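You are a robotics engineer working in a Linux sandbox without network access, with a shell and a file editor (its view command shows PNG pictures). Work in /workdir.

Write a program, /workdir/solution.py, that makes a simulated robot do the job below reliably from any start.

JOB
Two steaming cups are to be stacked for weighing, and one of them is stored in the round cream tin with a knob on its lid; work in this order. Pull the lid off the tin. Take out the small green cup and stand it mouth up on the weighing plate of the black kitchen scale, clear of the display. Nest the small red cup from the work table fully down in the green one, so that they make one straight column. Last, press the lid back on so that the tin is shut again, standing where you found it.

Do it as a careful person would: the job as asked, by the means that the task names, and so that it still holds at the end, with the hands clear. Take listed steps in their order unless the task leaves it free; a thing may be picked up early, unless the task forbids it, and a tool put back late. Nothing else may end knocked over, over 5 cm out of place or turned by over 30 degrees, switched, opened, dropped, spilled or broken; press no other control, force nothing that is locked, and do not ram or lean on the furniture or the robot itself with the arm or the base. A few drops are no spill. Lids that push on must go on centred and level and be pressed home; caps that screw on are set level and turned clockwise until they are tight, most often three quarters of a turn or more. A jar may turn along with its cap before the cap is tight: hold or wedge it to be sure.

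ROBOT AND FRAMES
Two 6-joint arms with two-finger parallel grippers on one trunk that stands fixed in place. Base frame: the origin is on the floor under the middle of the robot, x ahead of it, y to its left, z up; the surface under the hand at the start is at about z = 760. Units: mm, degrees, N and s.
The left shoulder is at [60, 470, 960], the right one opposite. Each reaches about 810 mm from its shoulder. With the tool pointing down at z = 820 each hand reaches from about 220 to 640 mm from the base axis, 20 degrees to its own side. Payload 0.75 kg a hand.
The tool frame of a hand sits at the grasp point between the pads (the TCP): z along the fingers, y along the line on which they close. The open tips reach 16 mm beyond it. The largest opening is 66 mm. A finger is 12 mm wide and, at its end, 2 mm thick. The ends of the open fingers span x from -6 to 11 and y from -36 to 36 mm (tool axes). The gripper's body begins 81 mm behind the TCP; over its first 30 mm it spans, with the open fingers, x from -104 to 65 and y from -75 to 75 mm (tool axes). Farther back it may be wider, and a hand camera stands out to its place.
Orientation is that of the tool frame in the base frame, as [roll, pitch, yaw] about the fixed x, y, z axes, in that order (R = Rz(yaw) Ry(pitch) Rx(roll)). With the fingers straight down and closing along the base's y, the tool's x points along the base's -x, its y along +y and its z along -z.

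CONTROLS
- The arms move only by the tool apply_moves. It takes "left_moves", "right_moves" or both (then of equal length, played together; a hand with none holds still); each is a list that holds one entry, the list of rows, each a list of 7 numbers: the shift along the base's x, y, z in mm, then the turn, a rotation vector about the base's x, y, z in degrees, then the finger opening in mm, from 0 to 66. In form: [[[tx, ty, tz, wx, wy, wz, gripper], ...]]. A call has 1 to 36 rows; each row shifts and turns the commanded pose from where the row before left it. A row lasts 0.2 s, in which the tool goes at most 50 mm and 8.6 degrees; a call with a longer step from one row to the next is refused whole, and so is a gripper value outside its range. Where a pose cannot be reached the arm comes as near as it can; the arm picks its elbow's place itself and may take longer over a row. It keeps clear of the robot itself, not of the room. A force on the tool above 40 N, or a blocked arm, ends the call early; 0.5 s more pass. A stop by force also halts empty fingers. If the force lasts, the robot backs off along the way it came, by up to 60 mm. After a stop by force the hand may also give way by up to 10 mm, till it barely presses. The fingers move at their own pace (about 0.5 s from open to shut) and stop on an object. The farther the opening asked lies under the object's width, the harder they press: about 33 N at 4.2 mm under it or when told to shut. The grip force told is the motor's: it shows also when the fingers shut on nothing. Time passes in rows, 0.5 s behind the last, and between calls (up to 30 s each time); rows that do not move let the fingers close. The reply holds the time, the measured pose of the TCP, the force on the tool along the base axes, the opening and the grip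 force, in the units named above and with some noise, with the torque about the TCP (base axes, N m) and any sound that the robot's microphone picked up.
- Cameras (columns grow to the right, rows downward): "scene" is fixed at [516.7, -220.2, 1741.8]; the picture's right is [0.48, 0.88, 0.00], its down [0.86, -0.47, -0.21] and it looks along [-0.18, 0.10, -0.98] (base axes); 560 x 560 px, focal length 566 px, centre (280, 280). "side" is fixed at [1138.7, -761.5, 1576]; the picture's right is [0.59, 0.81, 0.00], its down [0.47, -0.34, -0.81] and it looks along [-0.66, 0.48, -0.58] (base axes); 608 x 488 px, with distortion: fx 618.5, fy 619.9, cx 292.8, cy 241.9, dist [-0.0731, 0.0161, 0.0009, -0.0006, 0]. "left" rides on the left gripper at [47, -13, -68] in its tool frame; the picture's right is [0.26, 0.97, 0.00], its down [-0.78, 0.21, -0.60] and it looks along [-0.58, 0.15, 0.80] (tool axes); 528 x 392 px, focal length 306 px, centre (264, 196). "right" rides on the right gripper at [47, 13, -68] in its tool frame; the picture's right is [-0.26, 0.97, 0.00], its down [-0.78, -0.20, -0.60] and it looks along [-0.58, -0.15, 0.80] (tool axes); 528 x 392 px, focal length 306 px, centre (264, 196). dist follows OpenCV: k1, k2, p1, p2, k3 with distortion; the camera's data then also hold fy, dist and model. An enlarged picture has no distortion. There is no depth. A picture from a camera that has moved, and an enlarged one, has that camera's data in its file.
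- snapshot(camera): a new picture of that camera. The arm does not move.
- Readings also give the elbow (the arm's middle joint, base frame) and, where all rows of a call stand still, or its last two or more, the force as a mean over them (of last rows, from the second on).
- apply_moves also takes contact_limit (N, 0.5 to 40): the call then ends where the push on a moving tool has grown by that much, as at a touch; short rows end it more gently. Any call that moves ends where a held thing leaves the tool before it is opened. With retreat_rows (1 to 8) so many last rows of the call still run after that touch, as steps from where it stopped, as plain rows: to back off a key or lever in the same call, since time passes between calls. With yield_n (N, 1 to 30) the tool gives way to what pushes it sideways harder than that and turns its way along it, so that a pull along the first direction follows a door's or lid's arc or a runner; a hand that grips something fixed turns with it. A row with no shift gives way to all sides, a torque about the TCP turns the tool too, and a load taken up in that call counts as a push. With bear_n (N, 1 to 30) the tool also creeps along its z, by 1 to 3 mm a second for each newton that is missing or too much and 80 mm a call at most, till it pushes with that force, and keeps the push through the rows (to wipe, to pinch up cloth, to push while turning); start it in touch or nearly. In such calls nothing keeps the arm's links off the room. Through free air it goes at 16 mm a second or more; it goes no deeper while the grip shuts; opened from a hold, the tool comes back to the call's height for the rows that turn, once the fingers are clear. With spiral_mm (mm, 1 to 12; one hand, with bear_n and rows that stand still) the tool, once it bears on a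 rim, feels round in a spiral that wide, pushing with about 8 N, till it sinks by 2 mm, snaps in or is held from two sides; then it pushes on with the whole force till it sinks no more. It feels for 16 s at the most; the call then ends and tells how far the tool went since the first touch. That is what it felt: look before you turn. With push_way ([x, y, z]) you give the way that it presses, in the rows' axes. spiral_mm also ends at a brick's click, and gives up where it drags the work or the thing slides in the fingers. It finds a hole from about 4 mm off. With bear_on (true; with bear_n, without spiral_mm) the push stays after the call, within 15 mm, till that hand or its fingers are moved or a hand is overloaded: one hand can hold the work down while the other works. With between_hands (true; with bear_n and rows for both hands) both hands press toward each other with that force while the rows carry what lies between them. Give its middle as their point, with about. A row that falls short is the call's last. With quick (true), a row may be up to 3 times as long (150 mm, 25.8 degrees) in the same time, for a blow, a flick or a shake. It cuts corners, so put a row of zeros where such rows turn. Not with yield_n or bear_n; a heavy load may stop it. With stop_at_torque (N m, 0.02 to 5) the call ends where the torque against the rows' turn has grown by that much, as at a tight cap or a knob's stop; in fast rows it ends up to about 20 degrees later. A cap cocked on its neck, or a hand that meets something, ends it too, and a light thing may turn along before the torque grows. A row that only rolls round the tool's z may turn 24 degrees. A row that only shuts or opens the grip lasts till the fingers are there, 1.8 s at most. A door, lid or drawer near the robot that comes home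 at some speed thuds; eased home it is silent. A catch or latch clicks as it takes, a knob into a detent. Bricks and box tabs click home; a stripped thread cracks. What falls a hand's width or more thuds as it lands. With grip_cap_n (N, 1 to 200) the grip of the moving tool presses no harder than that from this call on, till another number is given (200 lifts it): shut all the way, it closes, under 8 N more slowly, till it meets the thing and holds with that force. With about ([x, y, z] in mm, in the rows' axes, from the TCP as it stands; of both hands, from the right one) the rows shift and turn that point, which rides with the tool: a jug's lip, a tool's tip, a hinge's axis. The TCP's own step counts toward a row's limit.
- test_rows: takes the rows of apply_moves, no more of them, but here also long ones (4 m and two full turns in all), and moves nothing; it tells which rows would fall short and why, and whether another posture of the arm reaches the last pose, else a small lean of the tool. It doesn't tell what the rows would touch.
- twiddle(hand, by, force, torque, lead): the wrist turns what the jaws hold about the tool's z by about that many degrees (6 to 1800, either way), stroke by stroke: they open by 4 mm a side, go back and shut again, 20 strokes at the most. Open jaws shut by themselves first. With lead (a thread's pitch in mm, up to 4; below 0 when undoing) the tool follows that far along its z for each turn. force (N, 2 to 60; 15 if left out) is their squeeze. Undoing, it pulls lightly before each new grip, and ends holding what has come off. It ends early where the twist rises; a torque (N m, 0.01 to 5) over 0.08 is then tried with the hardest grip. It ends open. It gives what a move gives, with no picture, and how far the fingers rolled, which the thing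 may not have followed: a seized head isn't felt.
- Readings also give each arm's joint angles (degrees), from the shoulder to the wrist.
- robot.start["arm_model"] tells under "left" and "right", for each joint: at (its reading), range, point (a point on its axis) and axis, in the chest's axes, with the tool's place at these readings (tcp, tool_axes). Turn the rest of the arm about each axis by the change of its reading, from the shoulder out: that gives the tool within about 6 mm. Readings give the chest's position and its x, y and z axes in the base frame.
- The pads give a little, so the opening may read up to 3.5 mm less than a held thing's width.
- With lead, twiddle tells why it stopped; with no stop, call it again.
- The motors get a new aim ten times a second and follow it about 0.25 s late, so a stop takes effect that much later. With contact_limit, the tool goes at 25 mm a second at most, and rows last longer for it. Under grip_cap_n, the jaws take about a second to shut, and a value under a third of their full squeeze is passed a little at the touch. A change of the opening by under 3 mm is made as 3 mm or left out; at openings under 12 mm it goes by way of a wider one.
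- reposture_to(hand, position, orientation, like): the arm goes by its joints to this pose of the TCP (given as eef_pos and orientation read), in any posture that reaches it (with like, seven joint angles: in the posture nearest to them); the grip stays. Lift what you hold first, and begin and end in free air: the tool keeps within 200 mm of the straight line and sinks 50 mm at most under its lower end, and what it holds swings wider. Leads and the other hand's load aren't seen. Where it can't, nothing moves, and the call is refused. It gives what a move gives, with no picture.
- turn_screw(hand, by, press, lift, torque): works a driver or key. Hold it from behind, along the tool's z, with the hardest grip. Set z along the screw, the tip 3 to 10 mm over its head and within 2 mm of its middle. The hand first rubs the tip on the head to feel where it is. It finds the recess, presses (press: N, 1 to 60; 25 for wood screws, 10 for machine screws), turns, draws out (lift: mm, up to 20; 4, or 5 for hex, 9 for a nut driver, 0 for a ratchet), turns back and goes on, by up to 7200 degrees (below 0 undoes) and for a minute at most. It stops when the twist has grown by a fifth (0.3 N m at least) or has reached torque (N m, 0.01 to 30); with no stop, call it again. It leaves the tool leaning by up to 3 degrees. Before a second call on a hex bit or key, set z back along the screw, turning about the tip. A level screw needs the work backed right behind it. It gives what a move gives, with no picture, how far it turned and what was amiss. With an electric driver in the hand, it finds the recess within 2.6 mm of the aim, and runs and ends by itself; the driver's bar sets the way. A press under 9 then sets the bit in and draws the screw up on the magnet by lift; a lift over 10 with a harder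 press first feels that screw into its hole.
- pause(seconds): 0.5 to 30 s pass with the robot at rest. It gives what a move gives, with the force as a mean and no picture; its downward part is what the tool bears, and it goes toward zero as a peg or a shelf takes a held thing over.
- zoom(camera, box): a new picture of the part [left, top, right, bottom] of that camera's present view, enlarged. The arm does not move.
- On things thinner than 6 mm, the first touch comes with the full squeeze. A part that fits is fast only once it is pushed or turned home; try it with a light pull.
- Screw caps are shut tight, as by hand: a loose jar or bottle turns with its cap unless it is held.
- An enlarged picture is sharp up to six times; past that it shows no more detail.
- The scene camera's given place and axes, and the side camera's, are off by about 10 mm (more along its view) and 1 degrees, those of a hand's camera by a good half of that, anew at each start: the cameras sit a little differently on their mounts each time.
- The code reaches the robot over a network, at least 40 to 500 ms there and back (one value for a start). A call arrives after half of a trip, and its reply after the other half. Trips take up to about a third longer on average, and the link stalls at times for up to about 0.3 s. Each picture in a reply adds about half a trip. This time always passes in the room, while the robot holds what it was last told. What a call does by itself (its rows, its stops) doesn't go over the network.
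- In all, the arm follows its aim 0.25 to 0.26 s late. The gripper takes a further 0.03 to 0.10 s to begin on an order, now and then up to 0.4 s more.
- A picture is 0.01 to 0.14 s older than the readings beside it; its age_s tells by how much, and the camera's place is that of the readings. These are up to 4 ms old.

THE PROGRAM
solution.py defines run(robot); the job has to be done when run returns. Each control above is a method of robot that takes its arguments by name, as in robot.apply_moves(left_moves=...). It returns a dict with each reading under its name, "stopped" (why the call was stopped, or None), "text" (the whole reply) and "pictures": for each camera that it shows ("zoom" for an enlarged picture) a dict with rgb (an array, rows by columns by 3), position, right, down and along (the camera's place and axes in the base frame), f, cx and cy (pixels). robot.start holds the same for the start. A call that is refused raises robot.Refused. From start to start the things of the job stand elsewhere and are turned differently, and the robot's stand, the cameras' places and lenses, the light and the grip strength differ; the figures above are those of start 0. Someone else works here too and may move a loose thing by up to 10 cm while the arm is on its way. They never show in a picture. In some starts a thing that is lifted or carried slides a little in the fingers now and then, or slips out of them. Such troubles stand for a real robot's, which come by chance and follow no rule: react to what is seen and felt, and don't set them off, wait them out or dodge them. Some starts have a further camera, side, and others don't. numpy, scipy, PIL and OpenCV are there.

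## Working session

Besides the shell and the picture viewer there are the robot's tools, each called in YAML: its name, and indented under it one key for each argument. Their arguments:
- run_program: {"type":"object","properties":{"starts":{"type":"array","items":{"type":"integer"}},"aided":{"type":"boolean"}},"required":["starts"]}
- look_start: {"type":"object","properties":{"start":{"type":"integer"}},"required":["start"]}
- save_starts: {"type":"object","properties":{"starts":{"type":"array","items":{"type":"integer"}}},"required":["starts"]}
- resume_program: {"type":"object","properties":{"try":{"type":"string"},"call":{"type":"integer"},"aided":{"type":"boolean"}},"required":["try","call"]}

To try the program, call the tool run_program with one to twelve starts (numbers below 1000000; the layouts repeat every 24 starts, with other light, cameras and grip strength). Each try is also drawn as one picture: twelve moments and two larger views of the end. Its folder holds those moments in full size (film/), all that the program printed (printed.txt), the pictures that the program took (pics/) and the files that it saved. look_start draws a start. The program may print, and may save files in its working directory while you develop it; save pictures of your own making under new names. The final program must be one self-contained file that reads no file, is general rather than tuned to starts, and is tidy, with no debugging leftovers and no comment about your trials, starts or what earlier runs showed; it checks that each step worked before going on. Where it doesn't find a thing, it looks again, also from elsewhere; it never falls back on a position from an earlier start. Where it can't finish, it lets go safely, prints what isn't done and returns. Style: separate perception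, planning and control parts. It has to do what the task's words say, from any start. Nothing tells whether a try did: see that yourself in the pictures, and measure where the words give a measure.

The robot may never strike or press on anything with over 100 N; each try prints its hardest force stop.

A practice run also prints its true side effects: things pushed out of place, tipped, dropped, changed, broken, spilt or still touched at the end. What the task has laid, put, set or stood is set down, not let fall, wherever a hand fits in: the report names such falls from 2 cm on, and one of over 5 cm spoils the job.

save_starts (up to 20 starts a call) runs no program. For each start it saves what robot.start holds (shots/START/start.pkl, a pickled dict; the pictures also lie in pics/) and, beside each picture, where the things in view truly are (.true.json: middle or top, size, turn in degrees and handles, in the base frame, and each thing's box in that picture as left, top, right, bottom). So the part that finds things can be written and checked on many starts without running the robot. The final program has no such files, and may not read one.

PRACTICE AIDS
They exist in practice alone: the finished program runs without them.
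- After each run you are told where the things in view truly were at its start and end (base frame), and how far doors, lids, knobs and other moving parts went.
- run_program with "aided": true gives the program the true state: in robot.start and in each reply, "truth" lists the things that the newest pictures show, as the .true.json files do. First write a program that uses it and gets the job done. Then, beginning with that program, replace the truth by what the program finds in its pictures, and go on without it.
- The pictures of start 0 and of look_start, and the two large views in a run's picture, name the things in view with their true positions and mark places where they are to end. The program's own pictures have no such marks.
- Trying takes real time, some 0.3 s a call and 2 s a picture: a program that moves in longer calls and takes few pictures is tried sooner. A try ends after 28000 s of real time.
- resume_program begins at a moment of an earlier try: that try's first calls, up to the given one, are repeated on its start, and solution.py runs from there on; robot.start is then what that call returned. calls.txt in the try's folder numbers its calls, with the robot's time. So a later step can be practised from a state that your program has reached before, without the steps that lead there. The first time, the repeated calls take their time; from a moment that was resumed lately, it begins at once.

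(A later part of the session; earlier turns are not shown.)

View /workdir/runs/047_start339/film.png

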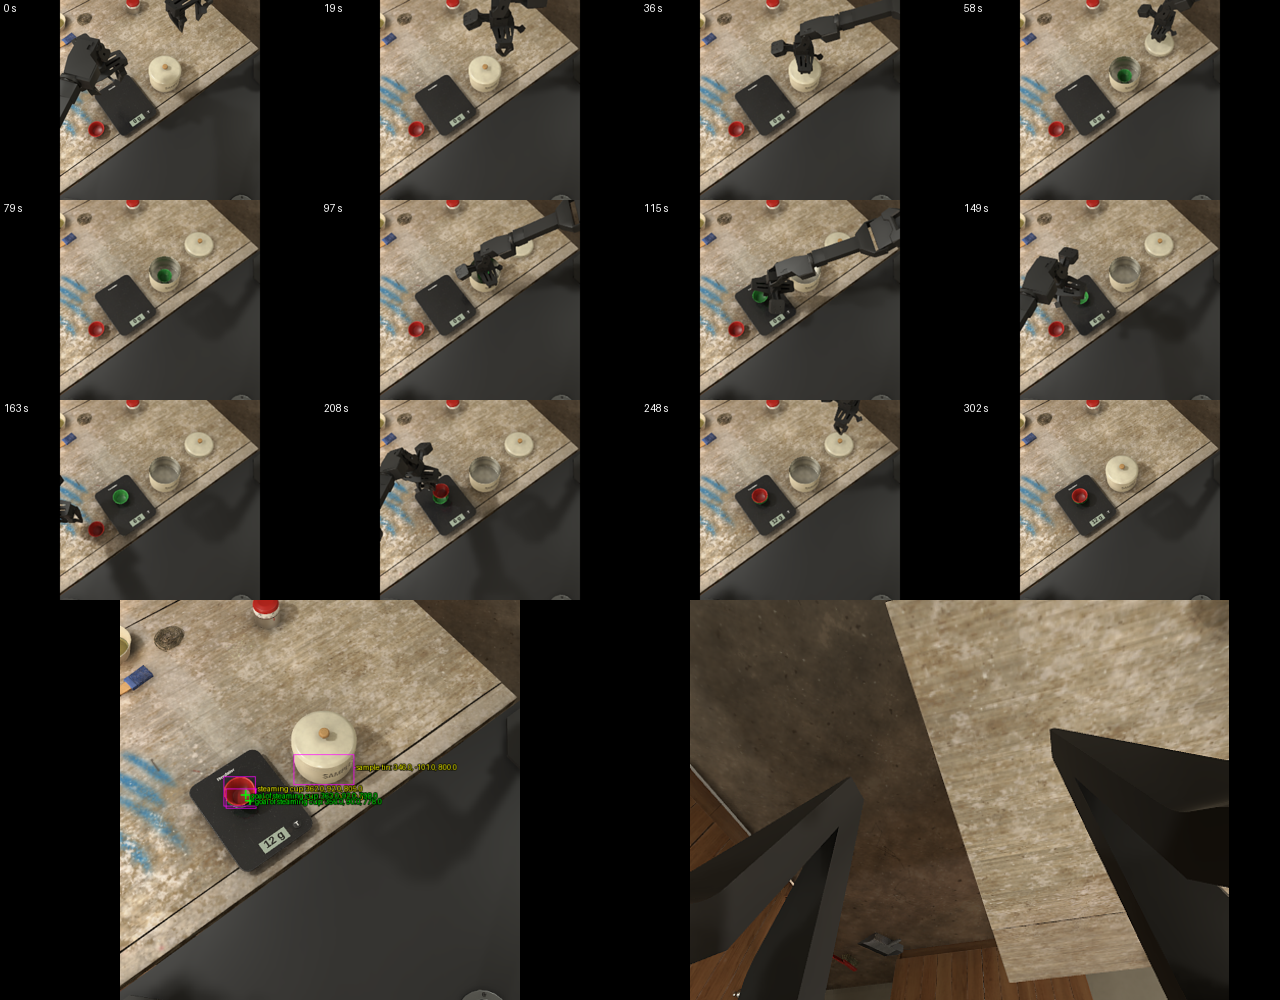

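View /workdir/runs/047_start341/film.png

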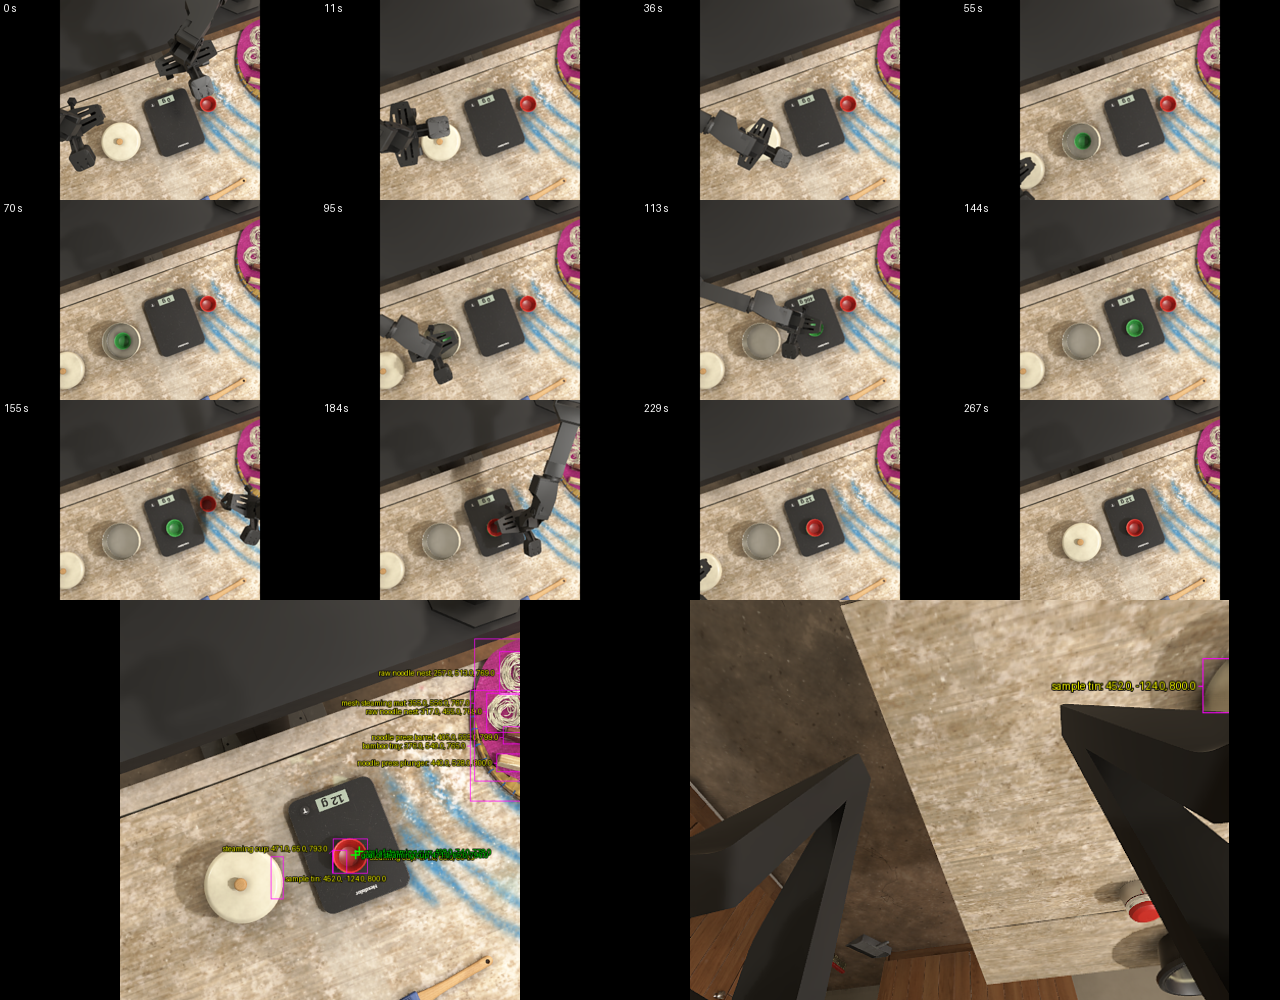

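View /workdir/runs/047_start345/film.png

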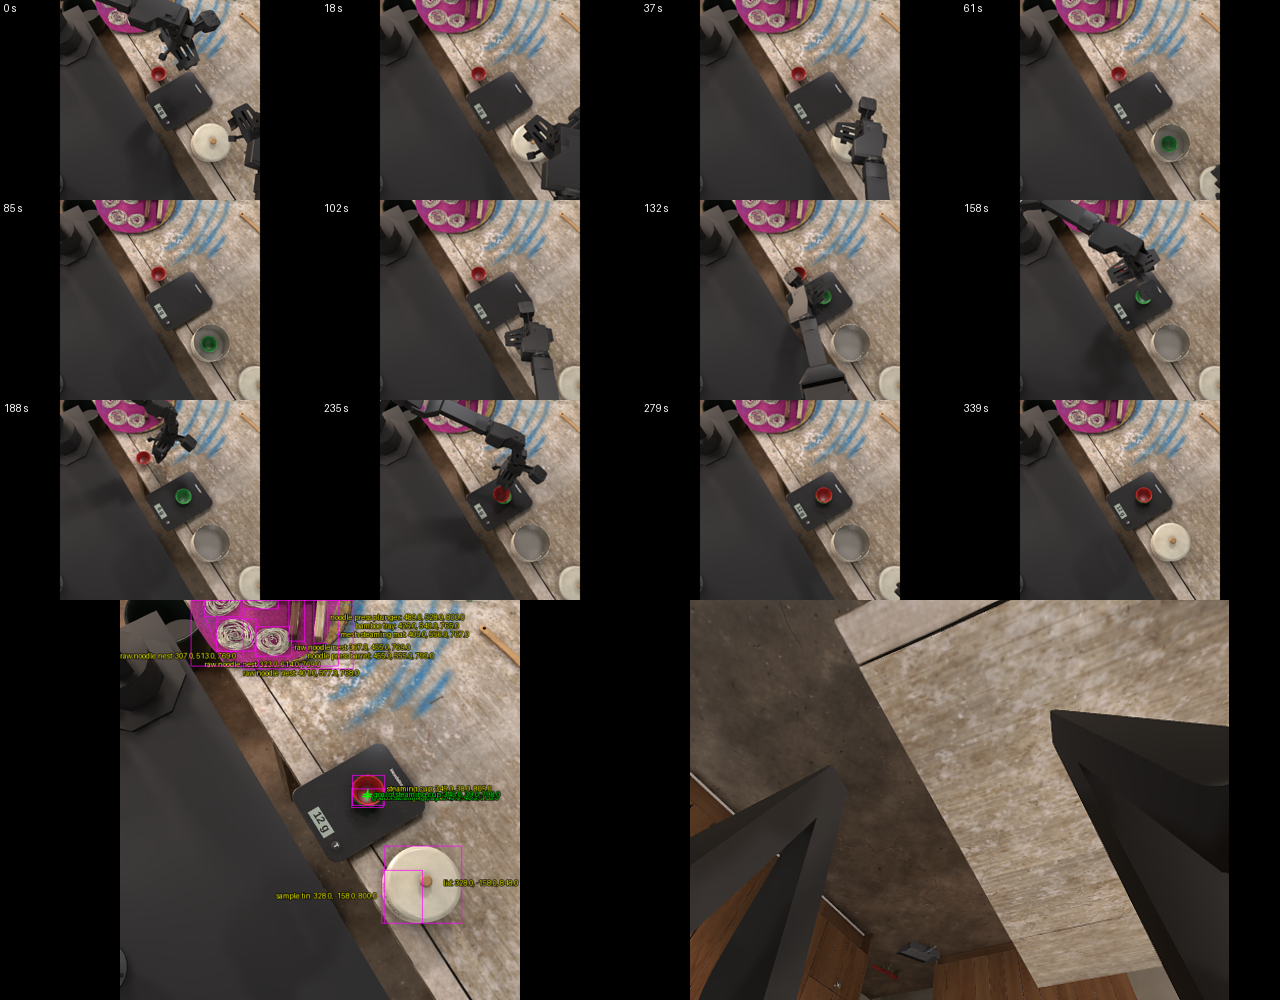

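run_program:
  starts: [347,348,349,350,351,352,353,354,355,356,357,358]

```text
start 347: the program ran to its end; ended at 228 s after 171 calls; force stops 0; side effects: none; picture: runs/048_start347/film.png
truly, at the start (base frame, mm): sample tin middle [411.0, -160.0, 800.0], turned -90.0 degrees; kitchen scale pan top [429.0, 40.0, 778.0], turned -90.0 degrees; steaming cup middle [354.0, 194.0, 775.0], turned 66.0 degrees; lid middle [411.0, -160.0, 848.0], turned -90.0 degrees; kitchen scale middle [411.0, 40.0, 769.0], turned -90.0 degrees; kitchen scale tare button middle [325.0, -15.0, 779.0], slid to -0.0 (shut 0.0, open 2.0); raw noodle nest middle [367.0, 455.0, 769.0]
truly, at the end (base frame, mm): sample tin middle [413.0, -159.0, 800.0], turned -90.0 degrees; steaming cup middle [430.0, 37.0, 793.0], turned -20.0 degrees; kitchen scale pan top [429.0, 40.0, 778.0], turned -90.0 degrees; steaming cup middle [430.0, 37.0, 803.0], turned 106.0 degrees; cup top [430.0, 37.0, 782.0], turned -20.0 degrees; raw noodle nest middle [367.0, 455.0, 769.0]; noodle press barrel middle [455.0, 555.0, 799.0], turned -127.0 degrees; mesh steaming mat middle [405.0, 556.0, 767.0], its own corners [[321.0, 707.0, 774.0], [269.0, 444.0, 774.0], [540.0, 462.0, 765.0], [544.0, 694.0, 773.0]], 100% lying open; bamboo tray middle [426.0, 549.0, 765.0], turned -57.0 degrees; noodle press plunger middle [490.0, 528.0, 800.0], turned -127.0 degrees; lid middle [413.0, -159.0, 848.0], turned -89.0 degrees
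truly, parts that move: kitchen scale tare button slides from 0 (shut) to 2 (open) mm: -0 at the start, -0 to -0 on the way, -0 at the end; dial turns from 0 (shut) to 355 (open) degrees: 0 at the start, 0 to 0 on the way, 0 at the end
The job is done.

start 348: the program ran to its end; ended at 228 s after 169 calls; force stops 0; side effects: none; picture: runs/048_start348/film.png
truly, at the start (base frame, mm): sample tin middle [450.0, -279.0, 800.0], turned -90.0 degrees; kitchen scale pan top [468.0, -79.0, 778.0], turned -90.0 degrees; steaming cup middle [346.0, 103.0, 775.0], turned 21.0 degrees; lid middle [450.0, -279.0, 848.0], turned -90.0 degrees; kitchen scale middle [450.0, -79.0, 769.0], turned -90.0 degrees; kitchen scale tare button middle [364.0, -134.0, 779.0], slid to -0.0 (shut 0.0, open 2.0); raw noodle nest middle [317.0, 405.0, 769.0]
truly, at the end (base frame, mm): sample tin middle [453.0, -279.0, 800.0], turned -91.0 degrees; steaming cup middle [471.0, -72.0, 793.0], turned -69.0 degrees; kitchen scale pan top [468.0, -79.0, 778.0], turned -90.0 degrees; steaming cup middle [471.0, -72.0, 805.0], turned -42.0 degrees; cup top [471.0, -72.0, 782.0], turned -69.0 degrees; die cap middle [370.0, 532.0, 797.0], turned -127.0 degrees; noodle press barrel middle [405.0, 505.0, 799.0], turned -127.0 degrees; raw noodle nest middle [257.0, 463.0, 769.0]; raw noodle nest middle [351.0, 527.0, 768.0]; mesh steaming mat middle [355.0, 506.0, 767.0], its own corners [[271.0, 657.0, 774.0], [219.0, 394.0, 774.0], [489.0, 412.0, 765.0], [493.0, 644.0, 773.0]], 100% lying open; raw noodle nest middle [273.0, 564.0, 769.0]; raw noodle nest middle [317.0, 405.0, 769.0]; noodle press plunger middle [439.0, 478.0, 800.0], turned -127.0 degrees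; bamboo tray middle [376.0, 499.0, 765.0], turned -57.0 degrees; lid middle [453.0, -279.0, 848.0], turned -90.0 degrees; raw noodle nest middle [340.0, 622.0, 770.0]
truly, parts that move: kitchen scale tare button slides from 0 (shut) to 2 (open) mm: -0 at the start, -0 to -0 on the way, -0 at the end
The job is done.

start 349: the program ran to its end; ended at 300 s after 204 calls; force stops 0; side effects: none; picture: runs/048_start349/film.png
truly, at the start (base frame, mm): sample tin middle [440.0, -210.0, 800.0], turned -90.0 degrees; kitchen scale pan top [458.0, -10.0, 778.0], turned -90.0 degrees; steaming cup middle [437.0, 188.0, 775.0], turned 40.0 degrees; lid middle [440.0, -210.0, 848.0], turned -90.0 degrees; kitchen scale tare button middle [354.0, -65.0, 779.0], slid to -0.0 (shut 0.0, open 2.0); kitchen scale middle [440.0, -10.0, 769.0], turned -90.0 degrees
truly, at the end (base frame, mm): sample tin middle [441.0, -210.0, 800.0], turned -90.0 degrees; steaming cup middle [467.0, -10.0, 793.0], turned -82.0 degrees; kitchen scale pan top [458.0, -10.0, 778.0], turned -90.0 degrees; steaming cup middle [467.0, -10.0, 805.0], turned 121.0 degrees; cup top [467.0, -10.0, 782.0], turned -82.0 degrees; raw noodle nest middle [407.0, 463.0, 769.0]; raw noodle nest middle [423.0, 564.0, 769.0]; raw noodle nest middle [467.0, 405.0, 769.0]; lid middle [441.0, -210.0, 848.0], turned -89.0 degrees; mesh steaming mat middle [505.0, 506.0, 767.0], its own corners [[421.0, 657.0, 774.0], [369.0, 394.0, 774.0], [640.0, 412.0, 765.0], [644.0, 644.0, 773.0]], 100% lying open; bamboo tray middle [526.0, 499.0, 765.0], turned -57.0 degrees; noodle press barrel middle [555.0, 505.0, 799.0], turned -127.0 degrees; noodle press plunger middle [590.0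, 478.0, 800.0], turned -127.0 degrees
truly, parts that move: kitchen scale tare button slides from 0 (shut) to 2 (open) mm: -0 at the start, -0 to -0 on the way, -0 at the end; dial turns from 0 (shut) to 355 (open) degrees: 0 at the start, 0 to 0 on the way, 0 at the end
Setback: the red cup is not where it was seen
Setback: stopped in row 3 (right hand): the held thing left the tool; the commanded pose is now the measured one
The job is done.

start 350: the program ran to its end; ended at 231 s after 167 calls; force stops 0; side effects: none; picture: runs/048_start350/film.png
truly, at the start (base frame, mm): sample tin middle [450.0, -243.0, 800.0], turned -90.0 degrees; kitchen scale pan top [468.0, -43.0, 778.0], turned -90.0 degrees; steaming cup middle [369.0, 139.0, 775.0], turned -22.0 degrees; lid middle [450.0, -243.0, 848.0], turned -90.0 degrees; kitchen scale tare button middle [364.0, -98.0, 779.0], slid to -0.0 (shut 0.0, open 2.0); kitchen scale middle [450.0, -43.0, 769.0], turned -90.0 degrees
truly, at the end (base frame, mm): sample tin middle [452.0, -243.0, 800.0], turned -90.0 degrees; steaming cup middle [470.0, -42.0, 793.0], turned -106.0 degrees; kitchen scale pan top [468.0, -43.0, 778.0], turned -90.0 degrees; steaming cup middle [470.0, -42.0, 804.0], turned -72.0 degrees; cup top [470.0, -42.0, 782.0], turned -106.0 degrees; noodle press barrel middle [405.0, 555.0, 799.0], turned -127.0 degrees; raw noodle nest middle [317.0, 455.0, 769.0]; noodle press plunger middle [440.0, 528.0, 800.0], turned -127.0 degrees; mesh steaming mat middle [355.0, 556.0, 767.0], its own corners [[271.0, 707.0, 774.0], [219.0, 444.0, 774.0], [490.0, 462.0, 765.0], [494.0, 694.0, 773.0]], 100% lying open; bamboo tray middle [376.0, 549.0, 765.0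], turned -57.0 degrees; lid middle [452.0, -243.0, 848.0], turned -90.0 degrees
truly, parts that move: kitchen scale tare button slides from 0 (shut) to 2 (open) mm: -0 at the start, -0 to -0 on the way, -0 at the end; dial turns from 0 (shut) to 355 (open) degrees: 0 at the start, 0 to 0 on the way, 0 at the end
The job is done.

start 351: the program ran to its end; ended at 246 s after 158 calls; force stops 0; side effects: none; picture: runs/048_start351/film.png
truly, at the start (base frame, mm): sample tin middle [450.0, -335.0, 800.0], turned -90.0 degrees; kitchen scale pan top [468.0, -135.0, 778.0], turned -90.0 degrees; steaming cup middle [345.0, 142.0, 775.0], turned 39.0 degrees; lid middle [450.0, -335.0, 848.0], turned -90.0 degrees; kitchen scale tare button middle [364.0, -190.0, 779.0], slid to -0.0 (shut 0.0, open 2.0); kitchen scale middle [450.0, -135.0, 769.0], turned -90.0 degrees
truly, at the end (base frame, mm): sample tin middle [452.0, -335.0, 800.0], turned -90.0 degrees; steaming cup middle [466.0, -130.0, 793.0], turned -53.0 degrees; kitchen scale pan top [468.0, -135.0, 778.0], turned -90.0 degrees; steaming cup middle [466.0, -130.0, 804.0], turned -52.0 degrees; cup top [466.0, -130.0, 782.0], turned -53.0 degrees; die cap middle [370.0, 582.0, 797.0], turned -127.0 degrees; lid middle [452.0, -335.0, 848.0], turned -91.0 degrees; noodle press barrel middle [405.0, 555.0, 799.0], turned -127.0 degrees; raw noodle nest middle [317.0, 455.0, 769.0]; raw noodle nest middle [257.0, 513.0, 769.0]; noodle press plunger middle [439.0, 528.0, 800.0], turned -127.0 degrees; raw noodle nest middle [351.0, 577.0, 768.0]; mesh steaming mat middle [355.0, 556.0, 767.0], its own corners [[271.0, 707.0, 774.0], [219.0, 444.0, 774.0], [489.0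, 462.0, 765.0], [493.0, 694.0, 773.0]], 100% lying open; bamboo tray middle [376.0, 549.0, 765.0], turned -57.0 degrees; raw noodle nest middle [273.0, 614.0, 769.0]; raw noodle nest middle [340.0, 672.0, 770.0]
truly, parts that move: kitchen scale tare button slides from 0 (shut) to 2 (open) mm: -0 at the start, -0 to -0 on the way, -0 at the end; dial turns from 0 (shut) to 355 (open) degrees: 0 at the start, 0 to 0 on the way, 0 at the end
The job is done.

start 352: the program ran to its end; ended at 321 s after 230 calls; force stops 0; side effects: none; picture: runs/048_start352/film.png
truly, at the start (base frame, mm): sample tin middle [450.0, -72.0, 800.0], turned -90.0 degrees; kitchen scale pan top [468.0, 128.0, 778.0], turned -90.0 degrees; steaming cup middle [472.0, 273.0, 775.0], turned 161.0 degrees; lid middle [450.0, -72.0, 848.0], turned -90.0 degrees; kitchen scale tare button middle [364.0, 73.0, 779.0], slid to -0.0 (shut 0.0, open 2.0); kitchen scale middle [450.0, 128.0, 769.0], turned -90.0 degrees; raw noodle nest middle [317.0, 505.0, 769.0]
truly, at the end (base frame, mm): sample tin middle [452.0, -65.0, 800.0], turned -89.0 degrees; steaming cup middle [479.0, 117.0, 793.0], turned -102.0 degrees; kitchen scale pan top [468.0, 128.0, 778.0], turned -90.0 degrees; steaming cup middle [479.0, 117.0, 804.0], turned 177.0 degrees; cup top [479.0, 117.0, 782.0], turned -102.0 degrees; raw noodle nest middle [317.0, 505.0, 769.0]; noodle press barrel middle [405.0, 605.0, 799.0], turned -127.0 degrees; raw noodle nest middle [257.0, 563.0, 769.0]; die cap middle [370.0, 632.0, 797.0], turned -127.0 degrees; noodle press plunger middle [440.0, 578.0, 800.0], turned -127.0 degrees; mesh steaming mat middle [355.0, 606.0, 767.0], its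 own corners [[271.0, 757.0, 774.0], [219.0, 494.0, 774.0], [490.0, 512.0, 765.0], [494.0, 744.0, 773.0]], 100% lying open; bamboo tray middle [376.0, 599.0, 765.0], turned -57.0 degrees; raw noodle nest middle [351.0, 627.0, 768.0]; raw noodle nest middle [273.0, 664.0, 769.0]; raw noodle nest middle [340.0, 722.0, 770.0]; raw noodle nest middle [433.0, 721.0, 770.0]
truly, parts that move: kitchen scale tare button slides from 0 (shut) to 2 (open) mm: -0 at the start, -0 to -0 on the way, -0 at the end; dial turns from 0 (shut) to 355 (open) degrees: 0 at the start, 0 to 0 on the way, 0 at the end
The job is done.

start 353: the program ran to its end; ended at 239 s after 162 calls; force stops 0; side effects: none; picture: runs/048_start353/film.png
truly, at the start (base frame, mm): sample tin middle [450.0, -274.0, 800.0], turned -90.0 degrees; kitchen scale pan top [468.0, -74.0, 778.0], turned -90.0 degrees; steaming cup middle [430.0, 112.0, 775.0], turned 28.0 degrees; kitchen scale middle [450.0, -74.0, 769.0], turned -90.0 degrees; kitchen scale tare button middle [364.0, -129.0, 779.0], slid to -0.0 (shut 0.0, open 2.0); lid middle [450.0, -274.0, 848.0], turned -90.0 degrees
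truly, at the end (base frame, mm): sample tin middle [452.0, -274.0, 800.0], turned -90.0 degrees; steaming cup middle [473.0, -70.0, 793.0], turned -109.0 degrees; kitchen scale pan top [468.0, -74.0, 778.0], turned -90.0 degrees; steaming cup middle [473.0, -70.0, 804.0], turned -28.0 degrees; cup top [473.0, -70.0, 782.0], turned -109.0 degrees; noodle press barrel middle [405.0, 555.0, 799.0], turned -127.0 degrees; raw noodle nest middle [317.0, 455.0, 769.0]; raw noodle nest middle [257.0, 513.0, 769.0]; noodle press plunger middle [440.0, 528.0, 800.0], turned -127.0 degrees; raw noodle nest middle [351.0, 577.0, 768.0]; mesh steaming mat middle [355.0, 556.0, 767.0], its own corners [[271.0, 707.0, 774.0], [219.0, 444.0, 774.0], [490.0, 462.0, 765.0], [494.0, 694.0, 773.0]], 100% lying open; bamboo tray middle [376.0, 549.0, 765.0], turned -57.0 degrees; lid middle [452.0, -274.0, 848.0], turned -90.0 degrees
truly, parts that move: kitchen scale tare button slides from 0 (shut) to 2 (open) mm: -0 at the start, -0 to -0 on the way, -0 at the end; dial turns from 0 (shut) to 355 (open) degrees: 0 at the start, 0 to 0 on the way, 0 at the end
The job is done.

start 354: the program ran to its end; ended at 233 s after 168 calls; force stops 0; side effects: none; picture: runs/048_start354/film.png
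truly, at the start (base frame, mm): sample tin middle [500.0, -324.0, 800.0], turned -90.0 degrees; kitchen scale pan top [518.0, -124.0, 778.0], turned -90.0 degrees; steaming cup middle [459.0, 85.0, 775.0], turned 161.0 degrees; kitchen scale tare button middle [414.0, -179.0, 779.0], slid to -0.0 (shut 0.0, open 2.0); kitchen scale middle [500.0, -124.0, 769.0], turned -90.0 degrees; lid middle [500.0, -324.0, 848.0], turned -90.0 degrees
truly, at the end (base frame, mm): sample tin middle [502.0, -324.0, 800.0], turned -90.0 degrees; steaming cup middle [520.0, -123.0, 793.0], turned -70.0 degrees; kitchen scale pan top [518.0, -124.0, 778.0], turned -90.0 degrees; steaming cup middle [520.0, -123.0, 804.0], turned 101.0 degrees; cup top [520.0, -123.0, 782.0], turned -70.0 degrees; raw noodle nest middle [307.0, 513.0, 769.0]; raw noodle nest middle [367.0, 455.0, 769.0]; die cap middle [420.0, 582.0, 797.0], turned -127.0 degrees; noodle press barrel middle [455.0, 555.0, 799.0], turned -127.0 degrees; raw noodle nest middle [323.0, 614.0, 769.0]; lid middle [502.0, -324.0, 848.0], turned -90.0 degrees; raw noodle nest middle [401.0, 577.0, 768.0]; mesh steaming mat middle [405.0, 556.0, 767.0], its own corners [[321.0, 707.0, 774.0], [269.0, 444.0, 774.0], [540.0, 462.0, 765.0], [544.0, 694.0, 773.0]], 100% lying open; bamboo tray middle [426.0, 549.0, 765.0], turned -57.0 degrees; noodle press plunger middle [490.0, 528.0, 800.0], turned -127.0 degrees; raw noodle nest middle [390.0, 672.0, 770.0]
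truly, parts that move: kitchen scale tare button slides from 0 (shut) to 2 (open) mm: -0 at the start, -0 to -0 on the way, -0 at the end
The job is done.

start 355: the program ran to its end; ended at 302 s after 173 calls; force stops 0; side effects: none; picture: runs/048_start355/film.png
truly, at the start (base frame, mm): sample tin middle [448.0, -210.0, 800.0], turned -90.0 degrees; kitchen scale pan top [466.0, -10.0, 778.0], turned -90.0 degrees; steaming cup middle [420.0, 171.0, 775.0], turned 96.0 degrees; lid middle [448.0, -210.0, 848.0], turned -90.0 degrees; kitchen scale tare button middle [362.0, -65.0, 779.0], slid to -0.0 (shut 0.0, open 2.0); kitchen scale middle [448.0, -10.0, 769.0], turned -90.0 degrees; raw noodle nest middle [367.0, 405.0, 769.0]; raw noodle nest middle [307.0, 463.0, 769.0]
truly, at the end (base frame, mm): sample tin middle [453.0, -206.0, 800.0], turned -90.0 degrees; steaming cup middle [473.0, -6.0, 793.0], turned -91.0 degrees; kitchen scale pan top [466.0, -10.0, 778.0], turned -90.0 degrees; steaming cup middle [473.0, -6.0, 804.0], turned 171.0 degrees; cup top [473.0, -6.0, 782.0], turned -91.0 degrees; die cap middle [420.0, 532.0, 797.0], turned -127.0 degrees; raw noodle nest middle [307.0, 463.0, 769.0]; raw noodle nest middle [323.0, 564.0, 769.0]; raw noodle nest middle [367.0, 405.0, 769.0]; noodle press barrel middle [455.0, 505.0, 799.0], turned -127.0 degrees; raw noodle nest middle [401.0, 527.0, 768.0]; mesh steaming mat middle [405.0, 506.0, 767.0], its own corners [[321.0, 657.0, 774.0], [269.0, 394.0, 774.0], [540.0, 412.0, 765.0], [544.0, 644.0, 773.0]], 100% lying open; bamboo tray middle [426.0, 499.0, 765.0], turned -57.0 degrees; noodle press plunger middle [490.0, 478.0, 800.0], turned -127.0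 degrees; raw noodle nest middle [390.0, 622.0, 770.0]; lid middle [452.0, -207.0, 847.0], turned -91.0 degrees
truly, parts that move: kitchen scale tare button slides from 0 (shut) to 2 (open) mm: -0 at the start, -0 to -0 on the way, -0 at the end; dial turns from 0 (shut) to 355 (open) degrees: 0 at the start, 0 to 0 on the way, 0 at the end
The job is done.

start 356: the program ran to its end; ended at 261 s after 201 calls; force stops 0; side effects: none; picture: runs/048_start356/film.png
truly, at the start (base frame, mm): sample tin middle [450.0, -282.0, 800.0], turned -90.0 degrees; kitchen scale pan top [468.0, -82.0, 778.0], turned -90.0 degrees; steaming cup middle [527.0, 79.0, 775.0], turned 35.0 degrees; lid middle [450.0, -282.0, 848.0], turned -90.0 degrees; kitchen scale tare button middle [364.0, -137.0, 779.0], slid to -0.0 (shut 0.0, open 2.0); kitchen scale middle [450.0, -82.0, 769.0], turned -90.0 degrees
truly, at the end (base frame, mm): sample tin middle [453.0, -282.0, 800.0], turned -90.0 degrees; steaming cup middle [471.0, -82.0, 793.0], turned -63.0 degrees; kitchen scale pan top [468.0, -82.0, 778.0], turned -90.0 degrees; steaming cup middle [471.0, -82.0, 803.0], turned -54.0 degrees; cup top [471.0, -82.0, 782.0], turned -63.0 degrees; raw noodle nest middle [257.0, 463.0, 769.0]; mesh steaming mat middle [355.0, 506.0, 767.0], its own corners [[271.0, 657.0, 774.0], [219.0, 394.0, 774.0], [490.0, 412.0, 765.0], [494.0, 644.0, 773.0]], 100% lying open; raw noodle nest middle [317.0, 405.0, 769.0]; bamboo tray middle [376.0, 499.0, 765.0], turned -57.0 degrees; lid middle [452.0, -282.0, 847.0], turned -90.0 degrees
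truly, parts that move: kitchen scale tare button slides from 0 (shut) to 2 (open) mm: -0 at the start, -0 to -0 on the way, -0 at the end; dial turns from 0 (shut) to 355 (open) degrees: 0 at the start, 0 to 0 on the way, 0 at the end
The job is done.

start 357: the program ran to its end; ended at 237 s after 188 calls; force stops 0; side effects: none; picture: runs/048_start357/film.png
truly, at the start (base frame, mm): sample tin middle [449.0, -210.0, 800.0], turned -90.0 degrees; kitchen scale pan top [467.0, -10.0, 778.0], turned -90.0 degrees; steaming cup middle [401.0, 135.0, 775.0], turned 96.0 degrees; kitchen scale tare button middle [363.0, -65.0, 779.0], slid to -0.0 (shut 0.0, open 2.0); lid middle [449.0, -210.0, 848.0], turned -90.0 degrees; kitchen scale middle [449.0, -10.0, 769.0], turned -90.0 degrees; raw noodle nest middle [467.0, 405.0, 769.0]
truly, at the end (base frame, mm): sample tin middle [450.0, -208.0, 800.0], turned -90.0 degrees; steaming cup middle [461.0, -10.0, 793.0], turned -38.0 degrees; kitchen scale pan top [467.0, -10.0, 778.0], turned -90.0 degrees; steaming cup middle [462.0, -10.0, 805.0], turned 157.0 degrees; cup top [461.0, -10.0, 782.0], turned -38.0 degrees; raw noodle nest middle [407.0, 463.0, 769.0]; raw noodle nest middle [423.0, 564.0, 769.0]; die cap middle [520.0, 532.0, 797.0], turned -127.0 degrees; raw noodle nest middle [467.0, 405.0, 769.0]; raw noodle nest middle [501.0, 527.0, 768.0]; lid middle [450.0, -208.0, 848.0], turned -89.0 degrees; mesh steaming mat middle [505.0, 506.0, 767.0], its own corners [[421.0, 657.0, 774.0], [369.0, 394.0, 774.0], [640.0, 412.0, 765.0], [644.0, 644.0, 773.0]], 100% lying open; raw noodle nest middle [490.0, 622.0, 770.0]; bamboo tray middle [526.0, 499.0, 765.0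], turned -57.0 degrees; noodle press barrel middle [555.0, 505.0, 799.0], turned -127.0 degrees; noodle press plunger middle [590.0, 478.0, 800.0], turned -127.0 degrees
truly, parts that move: kitchen scale tare button slides from 0 (shut) to 2 (open) mm: -0 at the start, -0 to -0 on the way, -0 at the end; dial turns from 0 (shut) to 355 (open) degrees: 0 at the start, 0 to 0 on the way, 0 at the end
Setback: the red cup is not where it was seen
The job is done.

start 358: the program ran to its end; ended at 205 s after 153 calls; force stops 0; side effects: none; picture: runs/048_start358/film.png
truly, at the start (base frame, mm): sample tin middle [331.0, -360.0, 800.0], turned -90.0 degrees; kitchen scale pan top [349.0, -160.0, 778.0], turned -90.0 degrees; steaming cup middle [284.0, -23.0, 775.0], turned -90.0 degrees; lid middle [331.0, -360.0, 848.0], turned -90.0 degrees; kitchen scale middle [331.0, -160.0, 769.0], turned -90.0 degrees; kitchen scale tare button middle [245.0, -215.0, 779.0], slid to -0.0 (shut 0.0, open 2.0); raw noodle nest middle [317.0, 255.0, 769.0]; noodle press plunger middle [439.0, 328.0, 800.0], turned -127.0 degrees; noodle press barrel middle [405.0, 355.0, 799.0], turned -127.0 degrees; dial middle [721.0, -470.0, 808.0], turned to 0.0 degrees (shut 0.0, open 355.0); raw noodle nest middle [257.0, 313.0, 769.0]; kitchen timer middle [721.0, -470.0, 777.0], turned -90.0 degrees; bamboo tray middle [376.0, 349.0, 765.0], turned -57.0 degrees; mesh steaming mat middle [355.0, 356.0, 767.0], its own corners [[271.0, 507.0, 774.0], [219.0, 244.0, 774.0], [490.0, 262.0, 765.0], [494.0, 494.0, 773.0]], 100% lying open; die cap middle [370.0, 382.0, 797.0], turned -127.0 degrees
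truly, at the end (base frame, mm): sample tin middle [332.0, -360.0, 800.0], turned -90.0 degrees; steaming cup middle [350.0, -153.0, 793.0], turned -23.0 degrees; kitchen scale pan top [349.0, -160.0, 778.0], turned -90.0 degrees; steaming cup middle [350.0, -153.0, 804.0], turned -111.0 degrees; cup top [350.0, -153.0, 782.0], turned -23.0 degrees; lid middle [332.0, -360.0, 848.0], turned -90.0 degrees; die cap middle [370.0, 382.0, 797.0], turned -127.0 degrees; raw noodle nest middle [340.0, 472.0, 770.0]; raw noodle nest middle [273.0, 414.0, 769.0]; raw noodle nest middle [351.0, 377.0, 768.0]; raw noodle nest middle [432.0, 471.0, 770.0]; noodle press barrel middle [405.0, 355.0, 799.0], turned -127.0 degrees; mesh steaming mat middle [355.0, 356.0, 767.0], its own corners [[271.0, 507.0, 774.0], [219.0, 244.0, 774.0], [490.0, 262.0, 765.0], [494.0, 494.0, 773.0]], 100% lying open; bamboo tray middle [376.0, 349.0, 765.0], turned -57.0 degrees; raw noodle nest middle [257.0, 313.0, 769.0]; noodle press plunger middle [439.0, 328.0, 800.0], turned -127.0 degrees
truly, parts that move: kitchen scale tare button slides from 0 (shut) to 2 (open) mm: -0 at the start, -0 to -0 on the way, -0 at the end; dial turns from 0 (shut) to 355 (open) degrees: 0 at the start, 0 to 0 on the way, 0 at the end
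The job is done.
```

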